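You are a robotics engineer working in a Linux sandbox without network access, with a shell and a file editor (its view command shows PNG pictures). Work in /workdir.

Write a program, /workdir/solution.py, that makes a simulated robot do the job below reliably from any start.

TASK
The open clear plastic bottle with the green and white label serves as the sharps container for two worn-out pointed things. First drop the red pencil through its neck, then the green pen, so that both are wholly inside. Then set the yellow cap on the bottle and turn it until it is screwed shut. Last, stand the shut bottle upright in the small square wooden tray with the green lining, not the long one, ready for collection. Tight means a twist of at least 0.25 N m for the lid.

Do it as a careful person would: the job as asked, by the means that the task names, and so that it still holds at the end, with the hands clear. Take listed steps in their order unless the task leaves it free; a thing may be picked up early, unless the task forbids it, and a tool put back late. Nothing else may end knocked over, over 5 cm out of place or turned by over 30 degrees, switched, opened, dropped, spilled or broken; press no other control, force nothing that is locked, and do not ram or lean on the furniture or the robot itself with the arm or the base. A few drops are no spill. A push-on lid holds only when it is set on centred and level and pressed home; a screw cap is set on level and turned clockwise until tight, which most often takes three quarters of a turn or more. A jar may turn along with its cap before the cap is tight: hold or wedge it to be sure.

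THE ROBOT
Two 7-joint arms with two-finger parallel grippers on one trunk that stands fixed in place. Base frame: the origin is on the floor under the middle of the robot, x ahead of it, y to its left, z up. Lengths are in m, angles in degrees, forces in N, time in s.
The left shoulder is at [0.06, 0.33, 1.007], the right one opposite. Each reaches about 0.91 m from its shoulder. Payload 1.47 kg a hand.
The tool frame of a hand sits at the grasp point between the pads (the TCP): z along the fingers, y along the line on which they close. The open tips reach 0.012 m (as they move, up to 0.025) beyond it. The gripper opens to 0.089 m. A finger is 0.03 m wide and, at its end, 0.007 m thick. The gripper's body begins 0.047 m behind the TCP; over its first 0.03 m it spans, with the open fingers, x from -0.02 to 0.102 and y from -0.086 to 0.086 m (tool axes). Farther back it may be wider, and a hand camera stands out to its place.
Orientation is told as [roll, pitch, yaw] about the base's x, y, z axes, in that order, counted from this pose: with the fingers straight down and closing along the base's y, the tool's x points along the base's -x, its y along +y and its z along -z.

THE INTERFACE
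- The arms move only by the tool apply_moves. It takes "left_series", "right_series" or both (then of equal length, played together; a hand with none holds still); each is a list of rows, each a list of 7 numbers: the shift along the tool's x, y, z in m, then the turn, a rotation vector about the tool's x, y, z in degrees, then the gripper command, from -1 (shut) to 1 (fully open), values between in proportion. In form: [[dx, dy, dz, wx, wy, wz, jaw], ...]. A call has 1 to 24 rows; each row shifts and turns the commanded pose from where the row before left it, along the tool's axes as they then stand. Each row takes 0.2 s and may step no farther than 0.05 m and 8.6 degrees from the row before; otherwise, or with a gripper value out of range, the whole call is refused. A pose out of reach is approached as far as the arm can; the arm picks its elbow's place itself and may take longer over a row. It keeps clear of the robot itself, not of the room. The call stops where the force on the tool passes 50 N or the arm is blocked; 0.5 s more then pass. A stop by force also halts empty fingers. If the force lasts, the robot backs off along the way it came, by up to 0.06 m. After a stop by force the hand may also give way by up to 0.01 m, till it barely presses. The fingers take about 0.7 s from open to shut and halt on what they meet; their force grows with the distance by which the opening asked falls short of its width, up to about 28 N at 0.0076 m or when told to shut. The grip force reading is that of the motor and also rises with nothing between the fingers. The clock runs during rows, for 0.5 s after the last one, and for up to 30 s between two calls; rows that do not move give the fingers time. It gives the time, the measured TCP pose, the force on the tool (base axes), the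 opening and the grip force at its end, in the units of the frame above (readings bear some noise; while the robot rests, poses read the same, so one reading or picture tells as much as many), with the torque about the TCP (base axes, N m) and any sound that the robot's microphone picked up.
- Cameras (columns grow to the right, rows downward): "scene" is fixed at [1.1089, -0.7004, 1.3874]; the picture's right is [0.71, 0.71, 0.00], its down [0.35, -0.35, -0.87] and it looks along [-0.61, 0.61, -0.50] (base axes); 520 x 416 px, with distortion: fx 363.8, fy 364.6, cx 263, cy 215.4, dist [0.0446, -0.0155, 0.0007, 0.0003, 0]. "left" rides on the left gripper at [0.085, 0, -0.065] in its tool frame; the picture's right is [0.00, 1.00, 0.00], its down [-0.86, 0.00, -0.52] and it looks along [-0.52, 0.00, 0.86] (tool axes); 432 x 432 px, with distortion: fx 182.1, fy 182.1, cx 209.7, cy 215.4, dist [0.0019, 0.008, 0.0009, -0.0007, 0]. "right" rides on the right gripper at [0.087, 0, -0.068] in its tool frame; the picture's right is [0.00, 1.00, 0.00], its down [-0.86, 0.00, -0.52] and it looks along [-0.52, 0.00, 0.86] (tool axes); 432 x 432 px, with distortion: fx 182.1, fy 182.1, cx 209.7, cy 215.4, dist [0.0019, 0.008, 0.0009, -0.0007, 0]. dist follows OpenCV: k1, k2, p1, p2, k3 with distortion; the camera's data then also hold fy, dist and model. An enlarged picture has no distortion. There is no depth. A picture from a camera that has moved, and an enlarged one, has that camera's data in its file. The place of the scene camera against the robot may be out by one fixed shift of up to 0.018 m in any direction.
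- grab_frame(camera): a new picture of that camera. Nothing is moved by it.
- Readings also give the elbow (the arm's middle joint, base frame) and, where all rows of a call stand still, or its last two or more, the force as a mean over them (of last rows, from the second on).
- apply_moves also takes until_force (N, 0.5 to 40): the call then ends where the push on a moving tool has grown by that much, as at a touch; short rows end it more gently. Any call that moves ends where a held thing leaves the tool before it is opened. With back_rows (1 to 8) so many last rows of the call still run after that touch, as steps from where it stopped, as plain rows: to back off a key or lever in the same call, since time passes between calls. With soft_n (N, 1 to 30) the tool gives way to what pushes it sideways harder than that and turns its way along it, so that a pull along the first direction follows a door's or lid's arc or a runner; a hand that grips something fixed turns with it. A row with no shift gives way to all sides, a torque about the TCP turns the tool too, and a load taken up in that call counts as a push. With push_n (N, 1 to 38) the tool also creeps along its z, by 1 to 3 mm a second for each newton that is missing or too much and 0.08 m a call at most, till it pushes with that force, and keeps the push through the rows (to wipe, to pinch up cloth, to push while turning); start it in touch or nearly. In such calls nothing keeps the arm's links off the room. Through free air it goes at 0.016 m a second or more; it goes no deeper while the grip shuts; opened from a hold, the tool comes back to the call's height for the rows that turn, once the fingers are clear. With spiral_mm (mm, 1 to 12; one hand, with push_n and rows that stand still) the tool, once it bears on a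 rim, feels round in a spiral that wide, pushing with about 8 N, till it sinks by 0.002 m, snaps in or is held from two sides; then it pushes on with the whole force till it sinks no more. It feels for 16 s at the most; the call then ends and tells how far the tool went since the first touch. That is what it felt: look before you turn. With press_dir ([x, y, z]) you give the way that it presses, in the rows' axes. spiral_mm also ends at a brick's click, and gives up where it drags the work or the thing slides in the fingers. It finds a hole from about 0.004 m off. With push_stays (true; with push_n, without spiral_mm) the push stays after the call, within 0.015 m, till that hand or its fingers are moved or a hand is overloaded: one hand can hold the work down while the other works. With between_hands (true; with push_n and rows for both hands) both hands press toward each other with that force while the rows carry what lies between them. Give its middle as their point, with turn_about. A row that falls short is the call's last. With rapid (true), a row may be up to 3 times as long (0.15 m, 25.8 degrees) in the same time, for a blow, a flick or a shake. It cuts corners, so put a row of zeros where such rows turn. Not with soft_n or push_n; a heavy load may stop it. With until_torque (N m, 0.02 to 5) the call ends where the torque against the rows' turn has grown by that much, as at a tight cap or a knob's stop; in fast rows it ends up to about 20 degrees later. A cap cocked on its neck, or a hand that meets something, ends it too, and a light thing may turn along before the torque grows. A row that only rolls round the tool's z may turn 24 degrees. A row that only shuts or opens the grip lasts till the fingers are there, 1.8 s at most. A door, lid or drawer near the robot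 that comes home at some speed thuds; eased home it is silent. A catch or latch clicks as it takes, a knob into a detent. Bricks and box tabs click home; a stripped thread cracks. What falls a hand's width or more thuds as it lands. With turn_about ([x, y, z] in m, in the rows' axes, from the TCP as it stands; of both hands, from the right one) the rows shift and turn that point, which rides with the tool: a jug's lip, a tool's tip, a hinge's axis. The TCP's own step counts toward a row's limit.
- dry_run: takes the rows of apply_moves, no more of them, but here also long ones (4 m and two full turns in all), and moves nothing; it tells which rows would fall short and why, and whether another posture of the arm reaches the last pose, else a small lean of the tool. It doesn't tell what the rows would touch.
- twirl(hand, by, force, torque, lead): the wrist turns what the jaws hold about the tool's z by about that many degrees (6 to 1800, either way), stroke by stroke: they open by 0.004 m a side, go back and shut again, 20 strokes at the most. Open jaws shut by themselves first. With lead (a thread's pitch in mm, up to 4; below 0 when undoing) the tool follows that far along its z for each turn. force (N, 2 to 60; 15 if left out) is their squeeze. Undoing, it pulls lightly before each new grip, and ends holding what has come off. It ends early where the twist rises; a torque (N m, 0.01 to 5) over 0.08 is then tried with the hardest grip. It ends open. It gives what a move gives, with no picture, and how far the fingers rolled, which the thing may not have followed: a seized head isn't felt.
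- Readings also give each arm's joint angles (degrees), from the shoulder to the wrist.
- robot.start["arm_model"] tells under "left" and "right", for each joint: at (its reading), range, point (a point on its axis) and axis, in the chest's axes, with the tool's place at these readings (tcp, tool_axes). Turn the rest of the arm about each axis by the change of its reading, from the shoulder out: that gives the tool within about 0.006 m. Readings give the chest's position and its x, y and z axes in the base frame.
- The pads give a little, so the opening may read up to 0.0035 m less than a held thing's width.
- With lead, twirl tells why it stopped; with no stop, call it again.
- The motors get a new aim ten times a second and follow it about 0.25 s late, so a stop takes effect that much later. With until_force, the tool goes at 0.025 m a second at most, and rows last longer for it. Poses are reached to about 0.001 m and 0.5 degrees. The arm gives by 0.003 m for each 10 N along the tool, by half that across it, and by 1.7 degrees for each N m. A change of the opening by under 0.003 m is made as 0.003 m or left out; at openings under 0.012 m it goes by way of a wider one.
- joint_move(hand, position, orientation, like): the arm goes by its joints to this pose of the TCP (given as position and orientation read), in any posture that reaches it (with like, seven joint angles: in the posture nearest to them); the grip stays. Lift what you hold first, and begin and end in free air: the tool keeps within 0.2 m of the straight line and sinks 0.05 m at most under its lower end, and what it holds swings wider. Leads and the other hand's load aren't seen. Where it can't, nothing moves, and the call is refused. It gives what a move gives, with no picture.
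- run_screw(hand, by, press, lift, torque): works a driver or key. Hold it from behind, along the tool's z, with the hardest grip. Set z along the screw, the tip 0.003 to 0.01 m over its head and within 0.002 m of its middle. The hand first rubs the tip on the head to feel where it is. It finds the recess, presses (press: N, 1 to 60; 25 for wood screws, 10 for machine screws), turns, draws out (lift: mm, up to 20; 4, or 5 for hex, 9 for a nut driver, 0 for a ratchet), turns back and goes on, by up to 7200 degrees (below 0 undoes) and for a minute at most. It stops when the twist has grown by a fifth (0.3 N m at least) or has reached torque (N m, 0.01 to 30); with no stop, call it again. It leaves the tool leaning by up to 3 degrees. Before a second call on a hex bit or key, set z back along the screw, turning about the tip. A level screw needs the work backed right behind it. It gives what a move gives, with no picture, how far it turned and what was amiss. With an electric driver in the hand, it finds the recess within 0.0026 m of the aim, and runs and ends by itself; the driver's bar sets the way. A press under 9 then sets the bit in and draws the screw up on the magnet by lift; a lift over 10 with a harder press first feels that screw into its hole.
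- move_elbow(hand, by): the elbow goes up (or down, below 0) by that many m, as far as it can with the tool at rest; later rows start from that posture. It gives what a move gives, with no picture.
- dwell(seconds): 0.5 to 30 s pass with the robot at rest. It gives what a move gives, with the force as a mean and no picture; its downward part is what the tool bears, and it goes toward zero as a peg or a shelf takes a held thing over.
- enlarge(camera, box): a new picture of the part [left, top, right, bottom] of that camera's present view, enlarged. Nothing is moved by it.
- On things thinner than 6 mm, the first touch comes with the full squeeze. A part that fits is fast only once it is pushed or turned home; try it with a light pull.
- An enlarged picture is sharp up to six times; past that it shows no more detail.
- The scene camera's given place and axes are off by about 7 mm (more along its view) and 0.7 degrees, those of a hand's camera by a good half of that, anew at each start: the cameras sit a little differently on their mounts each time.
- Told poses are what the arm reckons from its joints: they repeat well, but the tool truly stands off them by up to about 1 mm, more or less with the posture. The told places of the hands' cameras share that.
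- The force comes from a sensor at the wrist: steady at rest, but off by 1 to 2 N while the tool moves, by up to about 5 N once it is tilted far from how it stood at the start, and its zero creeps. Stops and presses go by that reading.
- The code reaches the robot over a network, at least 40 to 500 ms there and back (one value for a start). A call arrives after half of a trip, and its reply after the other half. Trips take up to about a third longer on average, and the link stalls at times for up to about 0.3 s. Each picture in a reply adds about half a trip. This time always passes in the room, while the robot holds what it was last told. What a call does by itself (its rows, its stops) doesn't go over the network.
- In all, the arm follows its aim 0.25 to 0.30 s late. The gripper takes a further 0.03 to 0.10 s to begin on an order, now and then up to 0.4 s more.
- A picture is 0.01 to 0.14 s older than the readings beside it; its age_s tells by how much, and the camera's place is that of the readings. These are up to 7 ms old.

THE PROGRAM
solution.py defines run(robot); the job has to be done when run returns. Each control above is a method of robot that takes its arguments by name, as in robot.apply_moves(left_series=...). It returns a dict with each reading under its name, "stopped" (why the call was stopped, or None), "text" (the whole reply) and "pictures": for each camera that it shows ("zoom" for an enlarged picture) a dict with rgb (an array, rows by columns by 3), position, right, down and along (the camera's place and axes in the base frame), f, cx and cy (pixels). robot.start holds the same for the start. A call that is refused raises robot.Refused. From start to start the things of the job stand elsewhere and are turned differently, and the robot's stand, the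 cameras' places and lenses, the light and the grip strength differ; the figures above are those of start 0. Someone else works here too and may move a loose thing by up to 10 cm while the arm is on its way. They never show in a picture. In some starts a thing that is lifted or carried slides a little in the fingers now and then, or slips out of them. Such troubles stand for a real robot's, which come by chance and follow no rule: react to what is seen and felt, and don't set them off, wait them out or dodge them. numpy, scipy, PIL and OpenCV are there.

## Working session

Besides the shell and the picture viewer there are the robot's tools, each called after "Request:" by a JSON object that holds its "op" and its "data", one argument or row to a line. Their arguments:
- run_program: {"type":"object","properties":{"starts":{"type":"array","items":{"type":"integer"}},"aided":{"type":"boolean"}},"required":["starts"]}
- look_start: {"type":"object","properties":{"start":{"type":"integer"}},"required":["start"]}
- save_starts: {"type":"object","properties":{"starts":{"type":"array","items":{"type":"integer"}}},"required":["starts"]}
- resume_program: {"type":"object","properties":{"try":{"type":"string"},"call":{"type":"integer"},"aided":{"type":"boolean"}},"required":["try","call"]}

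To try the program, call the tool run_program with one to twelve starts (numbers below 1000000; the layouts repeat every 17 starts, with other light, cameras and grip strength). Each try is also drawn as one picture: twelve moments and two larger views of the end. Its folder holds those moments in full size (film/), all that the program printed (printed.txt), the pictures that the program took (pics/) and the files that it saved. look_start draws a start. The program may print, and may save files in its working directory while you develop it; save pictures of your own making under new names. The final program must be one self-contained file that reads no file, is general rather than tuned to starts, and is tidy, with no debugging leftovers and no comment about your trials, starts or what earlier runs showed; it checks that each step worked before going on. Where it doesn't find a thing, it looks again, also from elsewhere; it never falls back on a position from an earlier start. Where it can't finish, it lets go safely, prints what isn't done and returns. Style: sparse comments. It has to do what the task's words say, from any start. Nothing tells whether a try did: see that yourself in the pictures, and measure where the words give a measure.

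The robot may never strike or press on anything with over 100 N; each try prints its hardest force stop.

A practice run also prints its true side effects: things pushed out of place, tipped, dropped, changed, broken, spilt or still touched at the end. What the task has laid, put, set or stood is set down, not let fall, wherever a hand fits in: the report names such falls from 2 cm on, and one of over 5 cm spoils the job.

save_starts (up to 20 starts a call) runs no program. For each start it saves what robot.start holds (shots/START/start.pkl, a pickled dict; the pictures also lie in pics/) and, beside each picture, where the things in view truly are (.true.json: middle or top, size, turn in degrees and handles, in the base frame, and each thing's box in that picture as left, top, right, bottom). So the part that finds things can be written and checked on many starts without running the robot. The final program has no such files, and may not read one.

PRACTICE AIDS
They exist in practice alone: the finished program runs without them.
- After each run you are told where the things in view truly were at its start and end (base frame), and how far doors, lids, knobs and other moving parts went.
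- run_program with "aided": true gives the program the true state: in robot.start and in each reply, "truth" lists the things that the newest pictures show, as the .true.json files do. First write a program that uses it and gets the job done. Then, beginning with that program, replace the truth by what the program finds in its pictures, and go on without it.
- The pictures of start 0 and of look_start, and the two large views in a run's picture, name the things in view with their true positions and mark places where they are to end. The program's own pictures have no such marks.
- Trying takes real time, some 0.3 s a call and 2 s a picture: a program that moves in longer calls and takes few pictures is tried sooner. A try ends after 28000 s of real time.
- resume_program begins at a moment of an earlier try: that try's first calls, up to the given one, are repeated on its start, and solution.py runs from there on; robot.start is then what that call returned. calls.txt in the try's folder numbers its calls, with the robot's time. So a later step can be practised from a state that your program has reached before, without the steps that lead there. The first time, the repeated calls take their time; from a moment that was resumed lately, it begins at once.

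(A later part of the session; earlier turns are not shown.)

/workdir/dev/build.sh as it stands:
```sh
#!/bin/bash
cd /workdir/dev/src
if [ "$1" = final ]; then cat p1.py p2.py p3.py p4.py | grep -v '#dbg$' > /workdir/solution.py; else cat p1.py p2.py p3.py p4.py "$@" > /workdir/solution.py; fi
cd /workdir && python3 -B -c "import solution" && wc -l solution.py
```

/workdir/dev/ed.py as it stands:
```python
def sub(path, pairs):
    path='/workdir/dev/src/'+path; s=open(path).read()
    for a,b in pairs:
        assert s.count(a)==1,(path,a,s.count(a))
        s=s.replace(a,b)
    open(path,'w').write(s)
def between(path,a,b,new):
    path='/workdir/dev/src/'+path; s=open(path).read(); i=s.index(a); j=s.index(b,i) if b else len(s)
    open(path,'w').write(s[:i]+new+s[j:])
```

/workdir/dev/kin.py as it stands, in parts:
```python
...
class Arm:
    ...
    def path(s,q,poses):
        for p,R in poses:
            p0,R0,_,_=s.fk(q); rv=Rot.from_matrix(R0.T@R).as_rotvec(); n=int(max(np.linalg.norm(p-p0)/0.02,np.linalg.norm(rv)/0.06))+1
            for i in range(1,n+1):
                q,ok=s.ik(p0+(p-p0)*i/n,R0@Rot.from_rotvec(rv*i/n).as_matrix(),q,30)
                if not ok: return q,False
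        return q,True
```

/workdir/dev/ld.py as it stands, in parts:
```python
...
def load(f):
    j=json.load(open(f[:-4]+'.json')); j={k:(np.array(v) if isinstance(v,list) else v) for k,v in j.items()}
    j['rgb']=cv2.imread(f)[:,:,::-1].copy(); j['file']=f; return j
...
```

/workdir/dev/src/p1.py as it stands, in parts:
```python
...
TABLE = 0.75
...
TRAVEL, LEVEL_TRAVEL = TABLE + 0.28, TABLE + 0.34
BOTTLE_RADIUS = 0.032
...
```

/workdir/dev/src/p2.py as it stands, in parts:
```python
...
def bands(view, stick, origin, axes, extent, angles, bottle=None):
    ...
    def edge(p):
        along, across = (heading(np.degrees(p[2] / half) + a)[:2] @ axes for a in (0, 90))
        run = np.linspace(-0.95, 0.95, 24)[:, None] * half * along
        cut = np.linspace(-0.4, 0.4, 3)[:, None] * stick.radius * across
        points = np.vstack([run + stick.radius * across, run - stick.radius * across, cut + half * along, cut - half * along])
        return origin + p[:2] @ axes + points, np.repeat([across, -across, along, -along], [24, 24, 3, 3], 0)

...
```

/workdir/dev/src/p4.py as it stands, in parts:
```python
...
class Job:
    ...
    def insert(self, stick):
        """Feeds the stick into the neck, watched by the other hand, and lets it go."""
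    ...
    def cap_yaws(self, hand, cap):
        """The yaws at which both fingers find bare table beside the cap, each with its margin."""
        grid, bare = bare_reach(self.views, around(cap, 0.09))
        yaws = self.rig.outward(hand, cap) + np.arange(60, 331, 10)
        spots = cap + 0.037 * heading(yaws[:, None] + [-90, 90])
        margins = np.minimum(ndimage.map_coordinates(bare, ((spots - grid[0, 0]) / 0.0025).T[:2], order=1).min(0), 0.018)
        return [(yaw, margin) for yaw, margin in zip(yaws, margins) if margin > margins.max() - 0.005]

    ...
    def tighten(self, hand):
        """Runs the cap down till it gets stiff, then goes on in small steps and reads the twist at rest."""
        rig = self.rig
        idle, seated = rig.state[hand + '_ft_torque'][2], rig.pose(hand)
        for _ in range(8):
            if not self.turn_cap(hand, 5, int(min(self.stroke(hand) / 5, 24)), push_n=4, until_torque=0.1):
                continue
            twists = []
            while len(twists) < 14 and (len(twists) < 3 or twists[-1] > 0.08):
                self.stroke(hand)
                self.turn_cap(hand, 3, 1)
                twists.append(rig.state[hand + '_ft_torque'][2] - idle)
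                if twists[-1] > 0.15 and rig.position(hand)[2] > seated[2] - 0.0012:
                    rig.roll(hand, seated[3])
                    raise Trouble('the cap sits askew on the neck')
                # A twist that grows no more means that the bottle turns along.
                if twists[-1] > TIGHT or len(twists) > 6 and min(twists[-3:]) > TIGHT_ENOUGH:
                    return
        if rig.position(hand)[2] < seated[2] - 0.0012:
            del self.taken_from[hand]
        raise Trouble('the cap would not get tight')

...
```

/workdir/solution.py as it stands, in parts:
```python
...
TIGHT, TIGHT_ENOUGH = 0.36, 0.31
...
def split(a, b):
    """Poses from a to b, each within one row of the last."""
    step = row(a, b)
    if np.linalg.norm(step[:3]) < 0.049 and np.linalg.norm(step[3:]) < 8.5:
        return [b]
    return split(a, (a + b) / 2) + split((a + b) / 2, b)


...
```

```bash
cd /workdir; ls shots | tr '\n' ' '; python3 - <<'E'
import pickle,json,glob,os
for s in sorted(map(int,os.listdir('shots')))[:17]:
    st=pickle.load(open(f'shots/{s}/start.pkl','rb'))
    T={}
    for f in glob.glob(f'shots/{s}/pics/*.true.json'):
        j=json.load(open(f))
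        j=j if isinstance(j,list) else j.get('things',j)
        for t in j: T[t['name']]=t
    print(s,st['chest position'],[(k,T[k].get('middle',T[k].get('top')),T[k].get('size')) for k in ('water bottle','lid') if k in T])
E
dev/build.sh final; python3 -m pyflakes solution.py; awk 'length>120{print FILENAME": "FNR": "length}' solution.py; sed -n 1,50p solution.py
```

```text
0 1 10 11 12 13 14 15 16 2 3 4 5 6 7 8 9 0 [-0.0, 0.0001, 1.0069] [('water bottle', None, [0.064, 0.064, 0.213])]
1 [0.0001, 0.0, 1.0069] [('water bottle', None, [0.064, 0.064, 0.213])]
2 [0.0001, -0.0002, 1.007] [('water bottle', None, [0.064, 0.064, 0.213])]
3 [-0.0001, 0.0, 1.007] [('water bottle', None, [0.064, 0.064, 0.213])]
4 [0.0001, 0.0001, 1.0073] [('water bottle', None, [0.064, 0.064, 0.213])]
5 [0.0001, 0.0001, 1.0068] [('water bottle', None, [0.064, 0.064, 0.213])]
6 [0.0, -0.0001, 1.007] [('water bottle', None, [0.064, 0.064, 0.213])]
7 [0.0002, 0.0001, 1.0071] [('water bottle', None, [0.064, 0.064, 0.213])]
8 [-0.0, -0.0, 1.007] [('water bottle', None, [0.064, 0.064, 0.213])]
9 [0.0001, 0.0, 1.007] [('water bottle', None, [0.064, 0.064, 0.213])]
10 [-0.0002, -0.0, 1.0068] [('water bottle', None, [0.064, 0.064, 0.213])]
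11 [-0.0001, 0.0001, 1.0067] [('water bottle', None, [0.064, 0.064, 0.213])]
12 [-0.0, 0.0002, 1.0069] [('water bottle', None, [0.064, 0.064, 0.213])]
13 [0.0001, -0.0002, 1.007] [('water bottle', None, [0.064, 0.064, 0.213])]
14 [-0.0, 0.0, 1.0068] [('water bottle', None, [0.064, 0.064, 0.213])]
15 [-0.0001, 0.0001, 1.0071] [('water bottle', None, [0.064, 0.064, 0.213])]
16 [-0.0001, 0.0, 1.0071] [('water bottle', None, [0.064, 0.064, 0.213])]
1188 solution.py
solution.py: 296: 126
solution.py: 1030: 121
"""Drop the pencil and the pen into the bottle, screw its cap on and stand it in the square tray."""
from collections import namedtuple
from contextlib import suppress

import cv2
import numpy as np
from scipy import ndimage
from scipy.optimize import least_squares
from scipy.spatial.transform import Rotation

HANDS = ('left', 'right')
SIDE = {'left': 1, 'right': -1}
OTHER = {'left': 'right', 'right': 'left'}
UP = np.array([0.0, 0.0, 1.0])
POINT_DOWN = np.diag([-1.0, 1.0, -1.0])
FULL_GAP = 0.0889

TABLE = 0.75
WORK_AREA = [(0.34, 0.88), (-0.66, 0.6)]
MID_TABLE = 0.16
LOOKOUTS = (0.6, 0.19, 1.18, 5), (0.52, 0.3, 1.2, 0), (0.62, 0.16, 1.12, 80), (0.5, 0.18, 1.15, 180)
TRAVEL, LEVEL_TRAVEL = TABLE + 0.28, TABLE + 0.34
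BOTTLE_RADIUS = 0.032
MOUTH = TABLE + 0.213
RING_RADIUS, RING = 0.0152, TABLE + 0.1975
CAP_RADIUS, CAP_HEIGHT = 0.01555, 0.012
TRAY_HALF, TRAY_FLOOR, TRAY_RIM = 0.037, TABLE + 0.005, TABLE + 0.016
TIGHT, TIGHT_ENOUGH = 0.36, 0.31
MOST_SLIPS, MOST_TROUBLES = 16, 6

# Distances run from the tip; band is the coloured part of the barrel.
Stick = namedtuple('Stick', 'name colour length radius band')
PENCIL = Stick('pencil', 'red', 0.172, 0.0038, (0.014, 0.149))
PEN = Stick('pen', 'green', 0.142, 0.005, (0.053, 0.135))
STICK_GRIP, PINCH_HEIGHT = 0.085, 0.0262
FINGERTIP = 0.015, 0.0105
GRIP_WIDTHS = {'pencil': (0.003, 0.016), 'pen': (0.003, 0.016), 'cap': (0.027, 0.036), 'neck': (0.022, 0.038),
               'bottle': (0.058, 0.068)}


class Trouble(Exception):
    """A step could not be done."""


def heading(degrees):
    a = np.radians(degrees)
    return np.stack([np.cos(a), np.sin(a), np.zeros_like(a)], -1)
def bearing(vector):
python3.13: No module named pyflakes
```

```bash
cd /workdir; python3 - <<'E'
import sys; sys.path.insert(0,'dev')
from ed import *
sub('p2.py',[("""        points = np.vstack([run + stick.radius * across, run - stick.radius * across, cut + half * along, cut - half * along])
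""","""        side, end = stick.radius * across, half * along
        points = np.vstack([run + side, run - side, cut + end, cut - end])
""")])
sub('p4.py',[("""        margins = np.minimum(ndimage.map_coordinates(bare, ((spots - grid[0, 0]) / 0.0025).T[:2], order=1).min(0), 0.018)
""","""        cells = ((spots - grid[0, 0]) / 0.0025).T[:2]
        margins = np.minimum(ndimage.map_coordinates(bare, cells, order=1).min(0), 0.018)
""")])
sub('p1.py',[("""TRAVEL, LEVEL_TRAVEL = TABLE + 0.28, TABLE + 0.34
BOTTLE_RADIUS""","""TRAVEL, LEVEL_TRAVEL = TABLE + 0.28, TABLE + 0.34

# The ring is the yellow collar on the bottle's neck.
BOTTLE_RADIUS"""),
("""# Distances run from the tip; band is the coloured part of the barrel.
""","""# A stick is the pencil or the pen. Distances run from its tip; band is the coloured part of its barrel.
""")])
E
dev/build.sh final; awk 'length>120{print FILENAME": "FNR": "length}' solution.py; python3 - <<'E'
import ast,re,collections
src=open('/workdir/solution.py').read(); t=ast.parse(src)
words=collections.Counter(re.findall(r'\w+',src))
for n in ast.walk(t):
    if isinstance(n,(ast.FunctionDef,ast.ClassDef)) and words[n.name]<2: print('unused def',n.name)
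    if isinstance(n,ast.Attribute) and isinstance(n.ctx,ast.Store) and words[n.attr]<2: print('unused attr',n.attr)
for n in t.body:
    if isinstance(n,ast.Assign):
        for m in ast.walk(n):
            if isinstance(m,ast.Name) and isinstance(m.ctx,ast.Store) and words[m.id]<2: print('unused const',m.id)
for f in ast.walk(t):
    if isinstance(f,ast.FunctionDef):
        st={m.id for m in ast.walk(f) if isinstance(m,ast.Name) and isinstance(m.ctx,ast.Store)}|{a.arg for a in f.args.args}
        ld={m.id for m in ast.walk(f) if isinstance(m,ast.Name) and isinstance(m.ctx,ast.Load)}
        if st-ld-{'_','self'}: print(f.name,st-ld)
print([l for l in src.split('\n') if re.search(r'\bnote\b|dbg|open\(|truth',l)])
print('\n'.join(l for l in src.split('\n') if re.match(r'\s*#',l)))
E
grep -n "short = \|reply = \|ring, tip" solution.py
```

```text
1192 solution.py
[]
# The ring is the yellow collar on the bottle's neck.
# A stick is the pencil or the pen. Distances run from its tip; band is the coloured part of its barrel.
        # The last parameter takes up blur and rounded corners, which swell the outline evenly.
    # The cap, once on, hides the sides of the arc.
            # The pale gripper body at the picture's foot serves as the white reference.
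    # Getting about
    # Finding things
    # Holding and carrying the bottle
    # The pencil and the pen
        # A hand that has to lean keeps its fingertips on the stick and their corners off the table.
                # Where the finger hides part of the band, the stick may seem higher than it can be.
        # The blow of the falling stick can topple the light bottle.
    # The cap
                # A twist that grows no more means that the bottle turns along.
        # Neck and cap are measured at the same yaw, so that what is amiss with the camera cancels out.
    # The tray
            # After a trouble the looks are taken from somewhat other places.
403:            reply = getattr(self.robot, control)(**arguments)
806:        short = self.lower(hand, raised(q, -0.005), step=0.004) - 0.005
986:        ring, tip, way = self.sight_stick(hand, stick, tip, way)
991:        short = self.lower(hand, over_mouth(-0.05), 2.5)
992:        ring, tip, way = self.sight_stick(hand, stick, tip, way)
1086:        reply = self.rig.call('apply_moves', **{hand + '_series': [[0, 0, 0, 0, 0, degrees, -1]] * rows}, **options)
```

```bash
cd /workdir; python3 - <<'E'
import sys; sys.path.insert(0,'dev')
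from ed import *
sub('p4.py',[("""min(twists[-3:]) > TIGHT_ENOUGH:
                    return
""","""min(twists[-3:]) > TIGHT_ENOUGH:
                    print(f'The cap is tight at {twists[-1]:.2f} N m.')
                    return
""")])
E
dev/build.sh final; cp solution.py dev/final_v6.py
```

```text
1193 solution.py
```

Request:
{"op": "run_program", "data": {
  "starts": [83,84,85,86,87,88,89,90,91,92,93,94]
}}

```text
start 83: the program ran to its end; ended at 379 s after 212 calls; force stops 0; side effects: none; picture: runs/022_start83/film.png
truly, at the start (base frame, m): pencil middle [0.631, -0.108, 0.754], turned 12.0 degrees; water bottle middle [0.646, 0.097, 0.856], turned -17.0 degrees; pen middle [0.623, -0.297, 0.755], turned -44.0 degrees; weighing tray top [0.552, 0.428, 0.755], turned 121.0 degrees
truly, at the end (base frame, m): pencil middle [0.545, 0.429, 0.845], turned 6.0 degrees; water bottle middle [0.552, 0.428, 0.861], turned -19.0 degrees; pen middle [0.554, 0.431, 0.826], turned -68.0 degrees; weighing tray top [0.552, 0.428, 0.755], turned 121.0 degrees; lid middle [0.552, 0.428, 0.965], turned 10.0 degrees; weighing tray middle [0.552, 0.428, 0.758], turned 121.0 degrees
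truly, parts that move: clock rocker turns from -6 (shut) to 6 (open) degrees: -6 at the start, -6 to -6 on the way, -6 at the end; clock start button slides from 0 (shut) to 3 (open) mm: -0 at the start, -0 to -0 on the way, -0 at the end; clock minutes button slides from 0 (shut) to 3 (open) mm: -0 at the start, -0 to -0 on the way, -0 at the end; clock reset button slides from 0 (shut) to 3 (open) mm: -0 at the start, -0 to -0 on the way, -0 at the end; ink pad lid turns from 0 (shut) to 130 (open) degrees: -0 at the start, -0 to -0 on the way, -0 at the end; kitchen scale tare button slides from 0 (shut) to 2 (open) mm: -0 at the start, -0 to -0 on the way, -0 at the end; clock power switch slides from 0 (shut) to 14 (open) mm: 14 at the start, 14 to 14 on the way, 14 at the end; battery lid turns from 0 (shut) to 88 (open) degrees: -0 at the start, -0 to -0 on the way, -0 at the end
Could not drop the pen in: stopped in row 5 (right hand): the held thing left the tool.
The cap is tight at 0.37 N m.

start 84: the program ran to its end; ended at 399 s after 227 calls; force stops 0; side effects: none; picture: runs/022_start84/film.png
truly, at the start (base frame, m): pencil middle [0.684, -0.268, 0.754], turned 76.0 degrees; water bottle middle [0.598, 0.025, 0.856], turned 36.0 degrees; pen middle [0.546, -0.123, 0.755], turned 51.0 degrees; weighing tray top [0.621, 0.209, 0.755], turned -105.0 degrees
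truly, at the end (base frame, m): pencil middle [0.625, 0.203, 0.845], turned 137.0 degrees; water bottle middle [0.621, 0.208, 0.861], turned 46.0 degrees; pen middle [0.623, 0.213, 0.828], turned -158.0 degrees; weighing tray top [0.621, 0.209, 0.755], turned -105.0 degrees; lid middle [0.621, 0.208, 0.965], turned 8.0 degrees
truly, parts that move: clock rocker turns from -6 (shut) to 6 (open) degrees: -6 at the start, -6 to -6 on the way, -6 at the end; clock minutes button slides from 0 (shut) to 3 (open) mm: -0 at the start, -0 to -0 on the way, -0 at the end; clock start button slides from 0 (shut) to 3 (open) mm: -0 at the start, -0 to -0 on the way, -0 at the end; clock reset button slides from 0 (shut) to 3 (open) mm: -0 at the start, -0 to -0 on the way, -0 at the end; battery lid turns from 0 (shut) to 88 (open) degrees: -0 at the start, -0 to -0 on the way, -0 at the end; battery lid catch slides from 0 (shut) to 9 (open) mm: 0 at the start, 0 to 0 on the way, 0 at the end; clock power switch slides from 0 (shut) to 14 (open) mm: 14 at the start, 14 to 14 on the way, 14 at the end; ink pad lid turns from 0 (shut) to 130 (open) degrees: -0 at the start, -0 to -0 on the way, -0 at the end
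Could not screw the cap on: the bottle did not come down at the height of its place.
The cap is tight at 0.43 N m.

start 85: the program ran to its end; ended at 328 s after 183 calls; force stops 0; side effects: none; picture: runs/022_start85/film.png
truly, at the start (base frame, m): pencil middle [0.446, -0.298, 0.754], turned 65.0 degrees; water bottle middle [0.489, 0.134, 0.856], turned 25.0 degrees; pen middle [0.603, -0.491, 0.755], turned 164.0 degrees; weighing tray top [0.626, 0.301, 0.755], turned -93.0 degrees
truly, at the end (base frame, m): pencil middle [0.63, 0.306, 0.845], turned -155.0 degrees; water bottle middle [0.627, 0.3, 0.861], turned 24.0 degrees; pen middle [0.615, 0.299, 0.829], turned -15.0 degrees; weighing tray top [0.626, 0.301, 0.755], turned -93.0 degrees; lid middle [0.627, 0.3, 0.965], turned -4.0 degrees; weighing tray middle [0.626, 0.301, 0.758], turned -93.0 degrees
truly, parts that move: clock rocker turns from -6 (shut) to 6 (open) degrees: -6 at the start, -6 to -6 on the way, -6 at the end; clock minutes button slides from 0 (shut) to 3 (open) mm: -0 at the start, -0 to -0 on the way, -0 at the end; clock start button slides from 0 (shut) to 3 (open) mm: -0 at the start, -0 to -0 on the way, -0 at the end; clock reset button slides from 0 (shut) to 3 (open) mm: -0 at the start, -0 to -0 on the way, -0 at the end; clock power switch slides from 0 (shut) to 14 (open) mm: 14 at the start, 14 to 14 on the way, 14 at the end; battery lid catch slides from 0 (shut) to 9 (open) mm: 0 at the start, 0 to 0 on the way, 0 at the end; battery lid turns from 0 (shut) to 88 (open) degrees: -0 at the start, -0 to -0 on the way, -0 at the end; kitchen scale tare button slides from 0 (shut) to 2 (open) mm: -0 at the start, -0 to -0 on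 the way, -0 at the end
The cap is tight at 0.38 N m.

start 86: the program ran to its end; ended at 353 s after 188 calls; force stops 0; side effects: none; picture: runs/022_start86/film.png
truly, at the start (base frame, m): pencil middle [0.637, 0.022, 0.754], turned -85.0 degrees; water bottle middle [0.522, -0.064, 0.856], turned 29.0 degrees; pen middle [0.456, -0.443, 0.755], turned 57.0 degrees; weighing tray top [0.476, 0.345, 0.755], turned 179.0 degrees
truly, at the end (base frame, m): pencil middle [0.48, 0.353, 0.845], turned -51.0 degrees; water bottle middle [0.479, 0.346, 0.861], turned 29.0 degrees; pen middle [0.472, 0.346, 0.828], turned -38.0 degrees; weighing tray top [0.476, 0.345, 0.755], turned 179.0 degrees; lid middle [0.479, 0.346, 0.965], turned 9.0 degrees; weighing tray middle [0.476, 0.345, 0.758], turned 179.0 degrees
truly, parts that move: clock rocker turns from -6 (shut) to 6 (open) degrees: -6 at the start, -6 to -6 on the way, -6 at the end; clock minutes button slides from 0 (shut) to 3 (open) mm: -0 at the start, -0 to -0 on the way, -0 at the end; clock start button slides from 0 (shut) to 3 (open) mm: -0 at the start, -0 to -0 on the way, -0 at the end; clock reset button slides from 0 (shut) to 3 (open) mm: -0 at the start, -0 to -0 on the way, -0 at the end; clock power switch slides from 0 (shut) to 14 (open) mm: 14 at the start, 14 to 14 on the way, 14 at the end; battery lid turns from 0 (shut) to 88 (open) degrees: -0 at the start, -0 to -0 on the way, -0 at the end; ink pad lid turns from 0 (shut) to 130 (open) degrees: -0 at the start, -0 to -0 on the way, -0 at the end
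Could not drop the pen in: the pen is not in the fingers.
The cap is tight at 0.40 N m.

start 87: the program ran to its end; ended at 318 s after 187 calls; force stops 0; side effects: none; picture: runs/022_start87/film.png
truly, at the start (base frame, m): pencil middle [0.618, 0.032, 0.754], turned -151.0 degrees; water bottle middle [0.636, -0.135, 0.856], turned -13.0 degrees; pen middle [0.615, -0.325, 0.755], turned 104.0 degrees; weighing tray top [0.586, 0.314, 0.755], turned 156.0 degrees
truly, at the end (base frame, m): pencil middle [0.592, 0.315, 0.845], turned -117.0 degrees; water bottle middle [0.587, 0.312, 0.861], turned -13.0 degrees; pen middle [0.58, 0.318, 0.828], turned -86.0 degrees; weighing tray top [0.586, 0.314, 0.755], turned 156.0 degrees; lid middle [0.587, 0.312, 0.965], turned 7.0 degrees; weighing tray middle [0.586, 0.314, 0.758], turned 156.0 degrees
truly, parts that move: clock rocker turns from -6 (shut) to 6 (open) degrees: -6 at the start, -6 to -6 on the way, -6 at the end; clock minutes button slides from 0 (shut) to 3 (open) mm: -0 at the start, -0 to -0 on the way, -0 at the end; clock start button slides from 0 (shut) to 3 (open) mm: -0 at the start, -0 to -0 on the way, -0 at the end; clock reset button slides from 0 (shut) to 3 (open) mm: -0 at the start, -0 to -0 on the way, -0 at the end; battery lid turns from 0 (shut) to 88 (open) degrees: -0 at the start, -0 to -0 on the way, -0 at the end; battery lid catch slides from 0 (shut) to 9 (open) mm: 0 at the start, 0 to 0 on the way, 0 at the end; ink pad lid turns from 0 (shut) to 130 (open) degrees: -0 at the start, -0 to -0 on the way, -0 at the end; clock power switch slides from 0 (shut) to 14 (open) mm: 14 at the start, 14 to 14 on the way, 14 at the end
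The cap is tight at 0.37 N m.

start 88: the program ran to its end; ended at 381 s after 211 calls; force stops 0; side effects: none; picture: runs/022_start88/film.png
truly, at the start (base frame, m): pencil middle [0.453, -0.109, 0.754], turned 94.0 degrees; water bottle middle [0.671, 0.021, 0.856], turned -33.0 degrees; pen middle [0.511, -0.358, 0.755], turned 167.0 degrees; weighing tray top [0.622, 0.256, 0.755], turned 2.0 degrees
truly, at the end (base frame, m): pencil middle [0.624, 0.252, 0.845], turned 119.0 degrees; water bottle middle [0.623, 0.254, 0.861], turned -30.0 degrees; pen middle [0.619, 0.265, 0.828], turned -4.0 degrees; weighing tray top [0.622, 0.256, 0.755], turned 2.0 degrees; lid middle [0.623, 0.254, 0.965], turned 7.0 degrees
truly, parts that move: clock rocker turns from -6 (shut) to 6 (open) degrees: -6 at the start, -6 to -6 on the way, -6 at the end; clock minutes button slides from 0 (shut) to 3 (open) mm: -0 at the start, -0 to -0 on the way, -0 at the end; clock start button slides from 0 (shut) to 3 (open) mm: -0 at the start, -0 to -0 on the way, -0 at the end; clock reset button slides from 0 (shut) to 3 (open) mm: -0 at the start, -0 to -0 on the way, -0 at the end; clock power switch slides from 0 (shut) to 14 (open) mm: 14 at the start, 14 to 14 on the way, 14 at the end; kitchen scale tare button slides from 0 (shut) to 2 (open) mm: -0 at the start, -0 to -0 on the way, -0 at the end; ink pad lid turns from 0 (shut) to 130 (open) degrees: -0 at the start, -0 to -0 on the way, -0 at the end; battery lid turns from 0 (shut) to 88 (open) degrees: -0 at the start, -0 to -0 on the way, -0 at the end
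Could not drop the pen in: the pen was no longer where it had been seen.
The cap is tight at 0.40 N m.

start 89: the program ran to its end; ended at 534 s after 279 calls; force stops 0; side effects: none; picture: runs/022_start89/film.png
truly, at the start (base frame, m): pencil middle [0.636, -0.103, 0.754], turned 36.0 degrees; water bottle middle [0.536, 0.136, 0.856], turned 37.0 degrees; pen middle [0.523, -0.178, 0.755], turned 100.0 degrees; weighing tray top [0.521, 0.304, 0.755], turned 10.0 degrees
truly, at the end (base frame, m): pencil middle [0.52, 0.311, 0.845], turned -44.0 degrees; water bottle middle [0.522, 0.305, 0.861], turned 38.0 degrees; pen middle [0.512, 0.304, 0.828], turned -26.0 degrees; weighing tray top [0.521, 0.304, 0.755], turned 10.0 degrees; lid middle [0.522, 0.305, 0.965], turned 8.0 degrees; weighing tray middle [0.521, 0.304, 0.758], turned 10.0 degrees
truly, parts that move: clock rocker turns from -6 (shut) to 6 (open) degrees: -6 at the start, -6 to -6 on the way, -6 at the end; clock start button slides from 0 (shut) to 3 (open) mm: -0 at the start, -0 to -0 on the way, -0 at the end; clock minutes button slides from 0 (shut) to 3 (open) mm: -0 at the start, -0 to -0 on the way, -0 at the end; clock reset button slides from 0 (shut) to 3 (open) mm: -0 at the start, -0 to -0 on the way, -0 at the end; battery lid turns from 0 (shut) to 88 (open) degrees: -0 at the start, -0 to -0 on the way, -0 at the end; battery lid catch slides from 0 (shut) to 9 (open) mm: 0 at the start, 0 to 0 on the way, 0 at the end; clock power switch slides from 0 (shut) to 14 (open) mm: 14 at the start, 14 to 14 on the way, 14 at the end; kitchen scale tare button slides from 0 (shut) to 2 (open) mm: -0 at the start, -0 to -0 on the way, -0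 at the end
Could not drop the pencil in: the pencil was no longer where it had been seen.
Could not drop the pencil in: the pencil is not in the fingers.
Could not drop the pencil in: the pencil is not in the fingers.
The cap is tight at 0.42 N m.

start 90: the program ran to its end; ended at 343 s after 186 calls; force stops 0; side effects: none; picture: runs/022_start90/film.png
truly, at the start (base frame, m): pencil middle [0.564, -0.176, 0.754], turned 108.0 degrees; water bottle middle [0.636, -0.034, 0.856], turned 36.0 degrees; pen middle [0.595, -0.5, 0.755], turned -135.0 degrees; weighing tray top [0.583, 0.226, 0.755], turned 31.0 degrees
truly, at the end (base frame, m): pencil middle [0.58, 0.221, 0.845], turned 76.0 degrees; water bottle middle [0.584, 0.224, 0.861], turned 34.0 degrees; pen middle [0.586, 0.228, 0.825], turned 130.0 degrees; weighing tray top [0.583, 0.226, 0.755], turned 31.0 degrees; lid middle [0.584, 0.224, 0.965], turned 9.0 degrees
truly, parts that move: clock rocker turns from -6 (shut) to 6 (open) degrees: -6 at the start, -6 to -6 on the way, -6 at the end; clock power switch slides from 0 (shut) to 14 (open) mm: 14 at the start, 14 to 14 on the way, 14 at the end; clock minutes button slides from 0 (shut) to 3 (open) mm: -0 at the start, -0 to -0 on the way, -0 at the end; clock start button slides from 0 (shut) to 3 (open) mm: -0 at the start, -0 to -0 on the way, -0 at the end; clock reset button slides from 0 (shut) to 3 (open) mm: -0 at the start, -0 to -0 on the way, -0 at the end; battery lid turns from 0 (shut) to 88 (open) degrees: -0 at the start, -0 to -0 on the way, -0 at the end; battery lid catch slides from 0 (shut) to 9 (open) mm: 0 at the start, 0 to 0 on the way, 0 at the end; ink pad lid turns from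 0 (shut) to 130 (open) degrees: -0 at the start, -0 to -0 on the way, -0 at the end
The cap is tight at 0.37 N m.

start 91: the program ran to its end; ended at 322 s after 152 calls; force stops 0; side effects: none; picture: runs/022_start91/film.png
truly, at the start (base frame, m): pencil middle [0.586, -0.14, 0.754], turned 79.0 degrees; water bottle middle [0.624, 0.058, 0.856], turned -41.0 degrees; pen middle [0.712, -0.195, 0.755], turned -85.0 degrees; weighing tray top [0.785, 0.108, 0.755], turned -79.0 degrees
truly, at the end (base frame, m): pencil middle [0.789, 0.104, 0.845], turned 48.0 degrees; water bottle middle [0.786, 0.106, 0.862], turned -42.0 degrees; pen middle [0.782, 0.111, 0.825], turned 37.0 degrees; weighing tray top [0.785, 0.108, 0.755], turned -78.0 degrees
truly, parts that move: clock minutes button slides from 0 (shut) to 3 (open) mm: -0 at the start, -0 to -0 on the way, -0 at the end; clock start button slides from 0 (shut) to 3 (open) mm: -0 at the start, -0 to -0 on the way, -0 at the end; clock rocker turns from -6 (shut) to 6 (open) degrees: -6 at the start, -6 to -6 on the way, -6 at the end; clock reset button slides from 0 (shut) to 3 (open) mm: -0 at the start, -0 to -0 on the way, -0 at the end; clock power switch slides from 0 (shut) to 14 (open) mm: 14 at the start, 14 to 14 on the way, 14 at the end; battery lid turns from 0 (shut) to 88 (open) degrees: -0 at the start, -0 to -0 on the way, -0 at the end; battery lid catch slides from 0 (shut) to 9 (open) mm: 0 at the start, 0 to 0 on the way, 0 at the end; ink pad lid turns from 0 (shut) to 130 (open) degrees: -0 at the start, -0 to -0 on the way, -0 at the end
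The cap is tight at 0.38 N m.

start 92: the program ran to its end; ended at 272 s after 151 calls; force stops 0; side effects: none; picture: runs/022_start92/film.png
truly, at the start (base frame, m): pencil middle [0.65, -0.119, 0.754], turned 100.0 degrees; water bottle middle [0.524, 0.022, 0.856], turned -62.0 degrees; pen middle [0.573, -0.432, 0.755], turned -51.0 degrees; weighing tray top [0.581, 0.299, 0.755], turned 8.0 degrees
truly, at the end (base frame, m): pencil middle [0.578, 0.293, 0.845], turned 81.0 degrees; water bottle middle [0.582, 0.296, 0.861], turned -62.0 degrees; pen middle [0.585, 0.304, 0.829], turned -81.0 degrees; weighing tray top [0.581, 0.299, 0.755], turned 8.0 degrees; lid middle [0.582, 0.297, 0.965], turned 7.0 degrees; weighing tray middle [0.581, 0.299, 0.758], turned 8.0 degrees
truly, parts that move: clock rocker turns from -6 (shut) to 6 (open) degrees: -6 at the start, -6 to -6 on the way, -6 at the end; clock start button slides from 0 (shut) to 3 (open) mm: -0 at the start, -0 to -0 on the way, -0 at the end; clock minutes button slides from 0 (shut) to 3 (open) mm: -0 at the start, -0 to -0 on the way, -0 at the end; clock reset button slides from 0 (shut) to 3 (open) mm: -0 at the start, -0 to -0 on the way, -0 at the end; clock power switch slides from 0 (shut) to 14 (open) mm: 14 at the start, 14 to 14 on the way, 14 at the end; battery lid turns from 0 (shut) to 88 (open) degrees: -0 at the start, -0 to -0 on the way, -0 at the end; battery lid catch slides from 0 (shut) to 9 (open) mm: 0 at the start, 0 to 0 on the way, 0 at the end; ink pad lid turns from 0 (shut) to 130 (open) degrees: -0 at the start, -0 to -0 on the way, -0 at the end
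The cap is tight at 0.43 N m.

start 93: the program ran to its end; ended at 379 s after 216 calls; force stops 0; side effects: none; picture: runs/022_start93/film.png
truly, at the start (base frame, m): pencil middle [0.534, -0.012, 0.754], turned 57.0 degrees; water bottle middle [0.68, -0.008, 0.856], turned -171.0 degrees; pen middle [0.581, -0.126, 0.755], turned -173.0 degrees; weighing tray top [0.572, 0.337, 0.755], turned 30.0 degrees
truly, at the end (base frame, m): pencil middle [0.576, 0.338, 0.845], turned 170.0 degrees; water bottle middle [0.571, 0.337, 0.861], turned -173.0 degrees; pen middle [0.565, 0.333, 0.826], turned -37.0 degrees; weighing tray top [0.572, 0.337, 0.755], turned 30.0 degrees; lid middle [0.571, 0.337, 0.965], turned 11.0 degrees; weighing tray middle [0.572, 0.337, 0.758], turned 30.0 degrees
truly, parts that move: clock rocker turns from -6 (shut) to 6 (open) degrees: -6 at the start, -6 to -6 on the way, -6 at the end; clock reset button slides from 0 (shut) to 3 (open) mm: -0 at the start, -0 to -0 on the way, -0 at the end; clock power switch slides from 0 (shut) to 14 (open) mm: 14 at the start, 14 to 14 on the way, 14 at the end; clock start button slides from 0 (shut) to 3 (open) mm: -0 at the start, -0 to -0 on the way, -0 at the end; clock minutes button slides from 0 (shut) to 3 (open) mm: -0 at the start, -0 to -0 on the way, -0 at the end; battery lid turns from 0 (shut) to 88 (open) degrees: -0 at the start, -0 to -0 on the way, -0 at the end
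Could not drop the pencil in: the pencil is not in the fingers.
The cap is tight at 0.37 N m.

start 94: the program ran to its end; ended at 351 s after 186 calls; force stops 0; side effects: none; picture: runs/022_start94/film.png
truly, at the start (base frame, m): pencil middle [0.549, -0.186, 0.754], turned -129.0 degrees; water bottle middle [0.575, 0.104, 0.856], turned 174.0 degrees; pen middle [0.53, -0.091, 0.755], turned -178.0 degrees; weighing tray top [0.546, 0.302, 0.755], turned -109.0 degrees
truly, at the end (base frame, m): pencil middle [0.553, 0.3, 0.845], turned 99.0 degrees; water bottle middle [0.55, 0.302, 0.861], turned 173.0 degrees; pen middle [0.549, 0.311, 0.828], turned -148.0 degrees; weighing tray top [0.546, 0.302, 0.755], turned -109.0 degrees; lid middle [0.55, 0.302, 0.965], turned 12.0 degrees; weighing tray middle [0.546, 0.302, 0.758], turned -109.0 degrees
truly, parts that move: clock rocker turns from -6 (shut) to 6 (open) degrees: -6 at the start, -6 to -6 on the way, -6 at the end; clock start button slides from 0 (shut) to 3 (open) mm: -0 at the start, -0 to -0 on the way, -0 at the end; clock minutes button slides from 0 (shut) to 3 (open) mm: -0 at the start, -0 to -0 on the way, -0 at the end; clock reset button slides from 0 (shut) to 3 (open) mm: -0 at the start, -0 to -0 on the way, -0 at the end; battery lid turns from 0 (shut) to 88 (open) degrees: -0 at the start, -0 to -0 on the way, -0 at the end; ink pad lid turns from 0 (shut) to 130 (open) degrees: -0 at the start, -0 to -0 on the way, -0 at the end; clock power switch slides from 0 (shut) to 14 (open) mm: 14 at the start, 14 to 14 on the way, 14 at the end
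The cap is tight at 0.39 N m.
```

View /workdir/runs/022_start91/film.png

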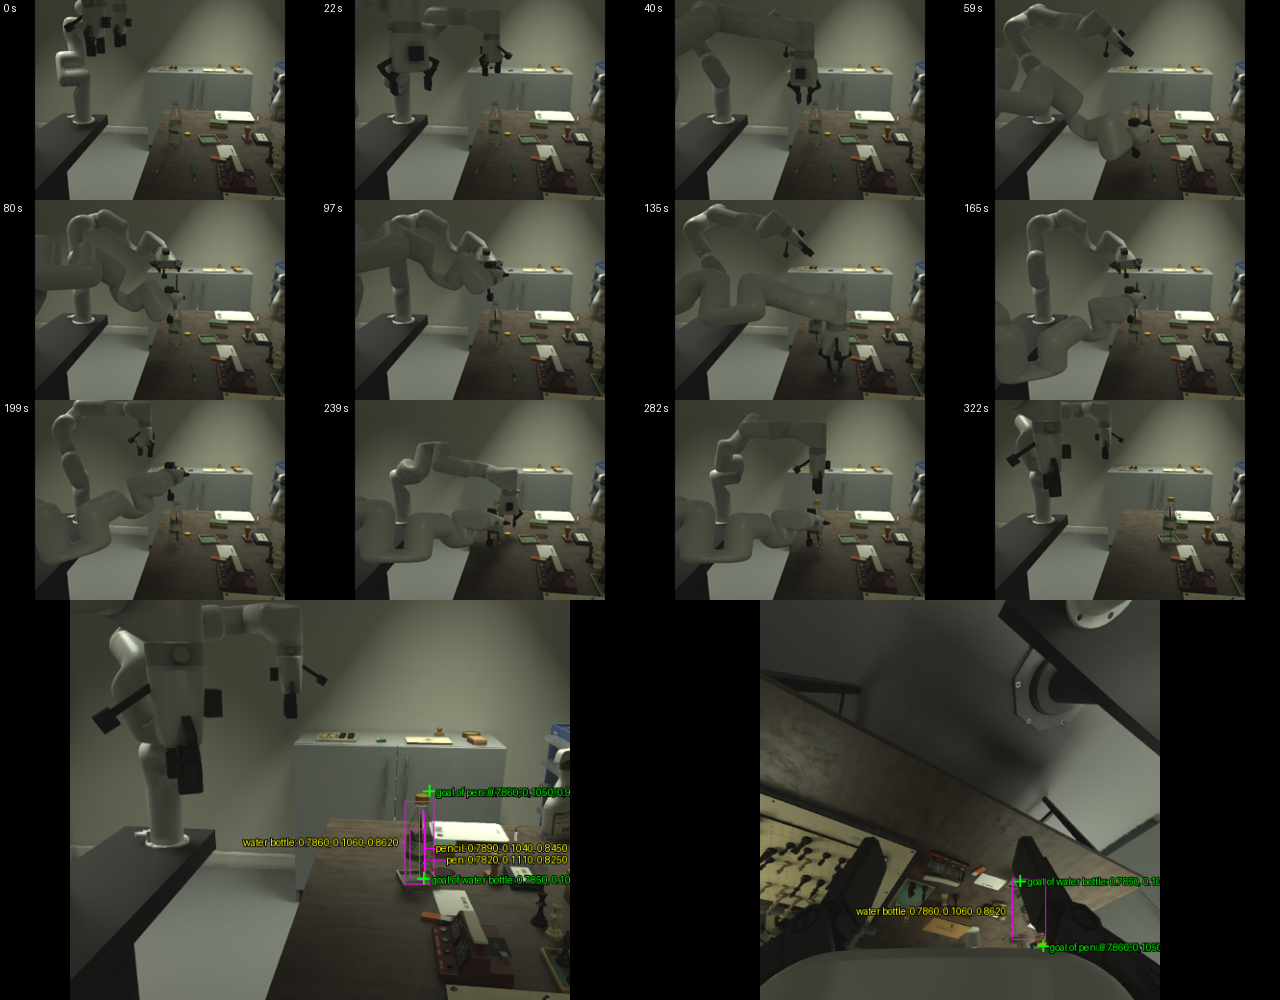

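```bash
cd /workdir; ls runs/022_start84; head -5 runs/022_start84/calls.txt; sed -n 95,150p runs/022_start84/calls.txt | cut -c1-140
```

```text
calls.txt
film
film.png
pics
printed.txt
solution.py
1 2.4 s apply_moves
2 2.6 s enlarge
3 3.0 s enlarge
4 3.4 s enlarge
5 3.8 s enlarge
95 188.4 s enlarge
96 193.5 s apply_moves
97 198.2 s apply_moves
98 198.5 s enlarge
99 198.8 s enlarge
100 199.2 s enlarge
101 199.5 s enlarge
102 201.4 s apply_moves
103 201.7 s enlarge
104 202.0 s enlarge
105 202.4 s enlarge
106 202.7 s enlarge
107 206.3 s apply_moves
108 211.1 s apply_moves
109 212.3 s apply_moves
110 212.6 s enlarge
111 213.8 s apply_moves
112 215.4 s apply_moves
113 216.6 s apply_moves
114 218.0 s apply_moves
115 220.1 s apply_moves
116 221.9 s apply_moves
117 223.7 s apply_moves
118 225.6 s apply_moves
119 226.8 s apply_moves
120 227.8 s apply_moves
121 229.0 s apply_moves
122 232.6 s apply_moves
123 237.4 s apply_moves
124 239.6 s apply_moves
125 239.8 s enlarge
126 240.2 s enlarge
127 240.8 s enlarge
128 241.1 s enlarge
129 243.1 s apply_moves
130 243.3 s enlarge
131 243.7 s enlarge
132 244.0 s enlarge
133 244.4 s enlarge
134 247.8 s apply_moves
135 248.0 s enlarge
136 248.4 s enlarge
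137 248.8 s enlarge
138 249.2 s enlarge
139 253.3 s apply_moves
140 253.6 s enlarge
141 253.9 s enlarge
142 254.3 s enlarge
143 254.7 s enlarge
144 256.6 s apply_moves
145 256.9 s enlarge
146 257.2 s enlarge
147 257.6 s enlarge
148 258.0 s enlarge
149 261.3 s apply_moves
150 261.5 s enlarge
```

```bash
cd /workdir; dev/build.sh
```

```text
1229 solution.py
```

Request:
{"op": "run_program", "data": {
  "starts": [84,89]
}}

```text
start 84: the program ran to its end; ended at 494 s after 270 calls; force stops 0; side effects: none; picture: runs/023_start84/film.png
truly, at the start (base frame, m): pencil middle [0.684, -0.268, 0.754], turned 76.0 degrees; water bottle middle [0.598, 0.025, 0.856], turned 36.0 degrees; pen middle [0.546, -0.123, 0.755], turned 51.0 degrees; weighing tray top [0.621, 0.209, 0.755], turned -105.0 degrees
truly, at the end (base frame, m): pencil middle [0.614, 0.206, 0.845], turned 2.0 degrees; water bottle middle [0.621, 0.206, 0.861], turned 35.0 degrees; pen middle [0.622, 0.209, 0.826], turned -83.0 degrees; weighing tray top [0.621, 0.209, 0.755], turned -105.0 degrees; lid middle [0.621, 0.206, 0.965], turned 10.0 degrees
truly, parts that move: clock rocker turns from -6 (shut) to 6 (open) degrees: -6 at the start, -6 to -6 on the way, -6 at the end; clock minutes button slides from 0 (shut) to 3 (open) mm: -0 at the start, -0 to -0 on the way, -0 at the end; clock start button slides from 0 (shut) to 3 (open) mm: -0 at the start, -0 to -0 on the way, -0 at the end; clock reset button slides from 0 (shut) to 3 (open) mm: -0 at the start, -0 to -0 on the way, -0 at the end; battery lid turns from 0 (shut) to 88 (open) degrees: -0 at the start, -0 to -0 on the way, -0 at the end; battery lid catch slides from 0 (shut) to 9 (open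) mm: 0 at the start, 0 to 0 on the way, 0 at the end; clock power switch slides from 0 (shut) to 14 (open) mm: 14 at the start, 14 to 14 on the way, 14 at the end; ink pad lid turns from 0 (shut) to 130 (open) degrees: -0 at the start, -0 to -0 on the way, -0 at the end
Could not drop the pencil in: the pencil is not in the fingers.
Could not drop the pen in: stopped in row 7 (right hand): the held thing left the tool.
Could not drop the pen in: the pen was no longer where it had been seen.
The cap is tight at 0.38 N m.

start 89: the program ran to its end; ended at 454 s after 235 calls; force stops 0; side effects: none; picture: runs/023_start89/film.png
truly, at the start (base frame, m): pencil middle [0.636, -0.103, 0.754], turned 36.0 degrees; water bottle middle [0.536, 0.136, 0.856], turned 37.0 degrees; pen middle [0.523, -0.178, 0.755], turned 100.0 degrees; weighing tray top [0.521, 0.304, 0.755], turned 10.0 degrees
truly, at the end (base frame, m): pencil middle [0.518, 0.305, 0.845], turned 14.0 degrees; water bottle middle [0.521, 0.304, 0.861], turned 37.0 degrees; pen middle [0.53, 0.305, 0.828], turned -110.0 degrees; weighing tray top [0.521, 0.304, 0.755], turned 10.0 degrees; lid middle [0.521, 0.304, 0.965], turned 7.0 degrees; weighing tray middle [0.521, 0.304, 0.758], turned 10.0 degrees
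truly, parts that move: clock rocker turns from -6 (shut) to 6 (open) degrees: -6 at the start, -6 to -6 on the way, -6 at the end; clock start button slides from 0 (shut) to 3 (open) mm: -0 at the start, -0 to -0 on the way, -0 at the end; clock minutes button slides from 0 (shut) to 3 (open) mm: -0 at the start, -0 to -0 on the way, -0 at the end; clock reset button slides from 0 (shut) to 3 (open) mm: -0 at the start, -0 to -0 on the way, -0 at the end; battery lid turns from 0 (shut) to 88 (open) degrees: -0 at the start, -0 to -0 on the way, -0 at the end; battery lid catch slides from 0 (shut) to 9 (open) mm: 0 at the start, 0 to 0 on the way, 0 at the end; clock power switch slides from 0 (shut) to 14 (open) mm: 14 at the start, 14 to 14 on the way, 14 at the end; kitchen scale tare button slides from 0 (shut) to 2 (open) mm: -0 at the start, -0 to -0 on the way, -0 at the end
Could not drop the pencil in: the pencil is not in the fingers.
Could not drop the pencil in: the pencil is not in the fingers.
The cap is tight at 0.41 N m.
```

```bash
cd /workdir; cp dev/final_v6.py solution.py; for s in 84 89; do echo == $s; grep " took \|TROUBLE\|SHORT\|set down\|relocate\| roll \|heard" runs/023_start$s/log.txt | sed 's/array//g' | cut -c1-200; done
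```

```text
== 84
28.0#17 roll left 180 -0.1 
48.0#31 took pencil 0.0 [ 0.0004 -0.0002  0.0001  0.1585 -0.2179  0.364 ] [0.0, 0.0, 0.0]
48.0#31 TROUBLE drop the pencil in the pencil is not in the fingers
89.8#58 took pencil 0.0067 [-0.0004 -0.      0.0009  0.0294  0.2303  0.1642] [-0.4, 0.1, 2.2]
94.1#60 roll right 204 0.1 
126.2#75 ['heard: thud']
172.9#97 took pen 0.012 [-0.0002 -0.0002 -0.0006 -0.1117  0.4993 -0.0273] [-0.1, -0.1, 0.3]
177.4#99 roll right 166 0.3 
179.4#100 TROUBLE drop the pen in stopped in row 7 (right hand): the held thing left the tool
221.2#123 TROUBLE drop the pen in the pen was no longer where it had been seen
280.3#157 took pen 0.0099 [-0.0005 -0.0003  0.0002  0.0559  0.0383  0.0924] [0.0, 0.0, 0.2]
282.7#159 roll right 4 -0.0 
317.4#174 ['heard: thud']
347.2#193 relocate [0.5983 0.0197 0.9475] [ 0.54  -0.015  0.75 ] 42
365.9#201 took neck 0.0259 [-0.0003 -0.0001 -0.0001 -0.1559 -0.1523 -0.0634] [0.4, -0.3, -0.2]
370.7#203 set down 0.00024963838825909235 0.0256 [ 0.0001  0.      0.0002 -0.1243  0.1723  0.0978] [0.2, -0.3, 0.1]
427.8#235 took cap 0.0312 [ 0.0004 -0.0006 -0.0001 -0.3881 -0.1289 -0.0582] [-0.1, 0.0, -0.3]
453.9#245 roll left -230 0.3 
481.9#263 took neck 0.0312 [-0.0003  0.0006 -0.0005  0.2164  0.3354  0.3009] [0.6, -0.3, -0.3]
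487.9#265 set down 4.963838825889234e-05 0.0312 [ 0.0001 -0.0004  0.      0.2529 -0.083  -0.1178] [0.2, -0.5, 0.1]
== 89
26.1#15 roll left 180 0.1 
47.6#29 took pencil 0.0 [ 0.0003  0.0012  0.004   0.1763  0.0363 -0.2206] [-0.5, 0.0, 4.7]
47.6#29 TROUBLE drop the pencil in the pencil is not in the fingers
95.3#57 took pencil 0.0 [-0.0004 -0.     -0.0004  0.0344  0.0363 -0.2206] [-0.2, 0.0, 0.1]
95.3#57 TROUBLE drop the pencil in the pencil is not in the fingers
145.6#85 took pencil 0.0067 [ 0.0001 -0.0002  0.0008  0.114   0.1955 -0.1085] [-0.1, 0.0, 0.4]
150.0#87 roll right 151 0.3 
185.0#102 ['heard: thud']
235.9#124 took pen 0.012 [ 0.0006  0.0008  0.0007 -0.3263  0.099   0.0143] [-0.3, 0.5, 0.4]
241.1#126 roll right 215 0.2 
275.0#141 ['heard: thud']
306.1#160 relocate [0.5399 0.1352 0.9475] [0.58 0.06 0.75] 279
324.6#168 took neck 0.026 [-0.     -0.0006  0.0002 -0.0411  0.0415  0.0798] [-0.1, -0.1, -0.1]
329.9#170 set down 0.00034963838825908134 0.026 [ 0.0009  0.0003  0.0003 -0.0411  0.0415  0.0798] [-0.1, 0.1, 0.1]
389.1#202 took cap 0.0316 [ 0.0003 -0.     -0.0006 -0.0238  0.1212 -0.0728] [-0.4, -0.1, 0.3]
441.4#228 took neck 0.0311 [-0.     -0.0007  0.     -0.2684  0.0197  0.0375] [-0.1, 0.0, 0.0]
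447.6#230 set down 4.963838825889234e-05 0.0311 [-0.     -0.0008  0.      0.2316 -0.0223  0.1764] [-0.3, 0.2, 0.5]
```

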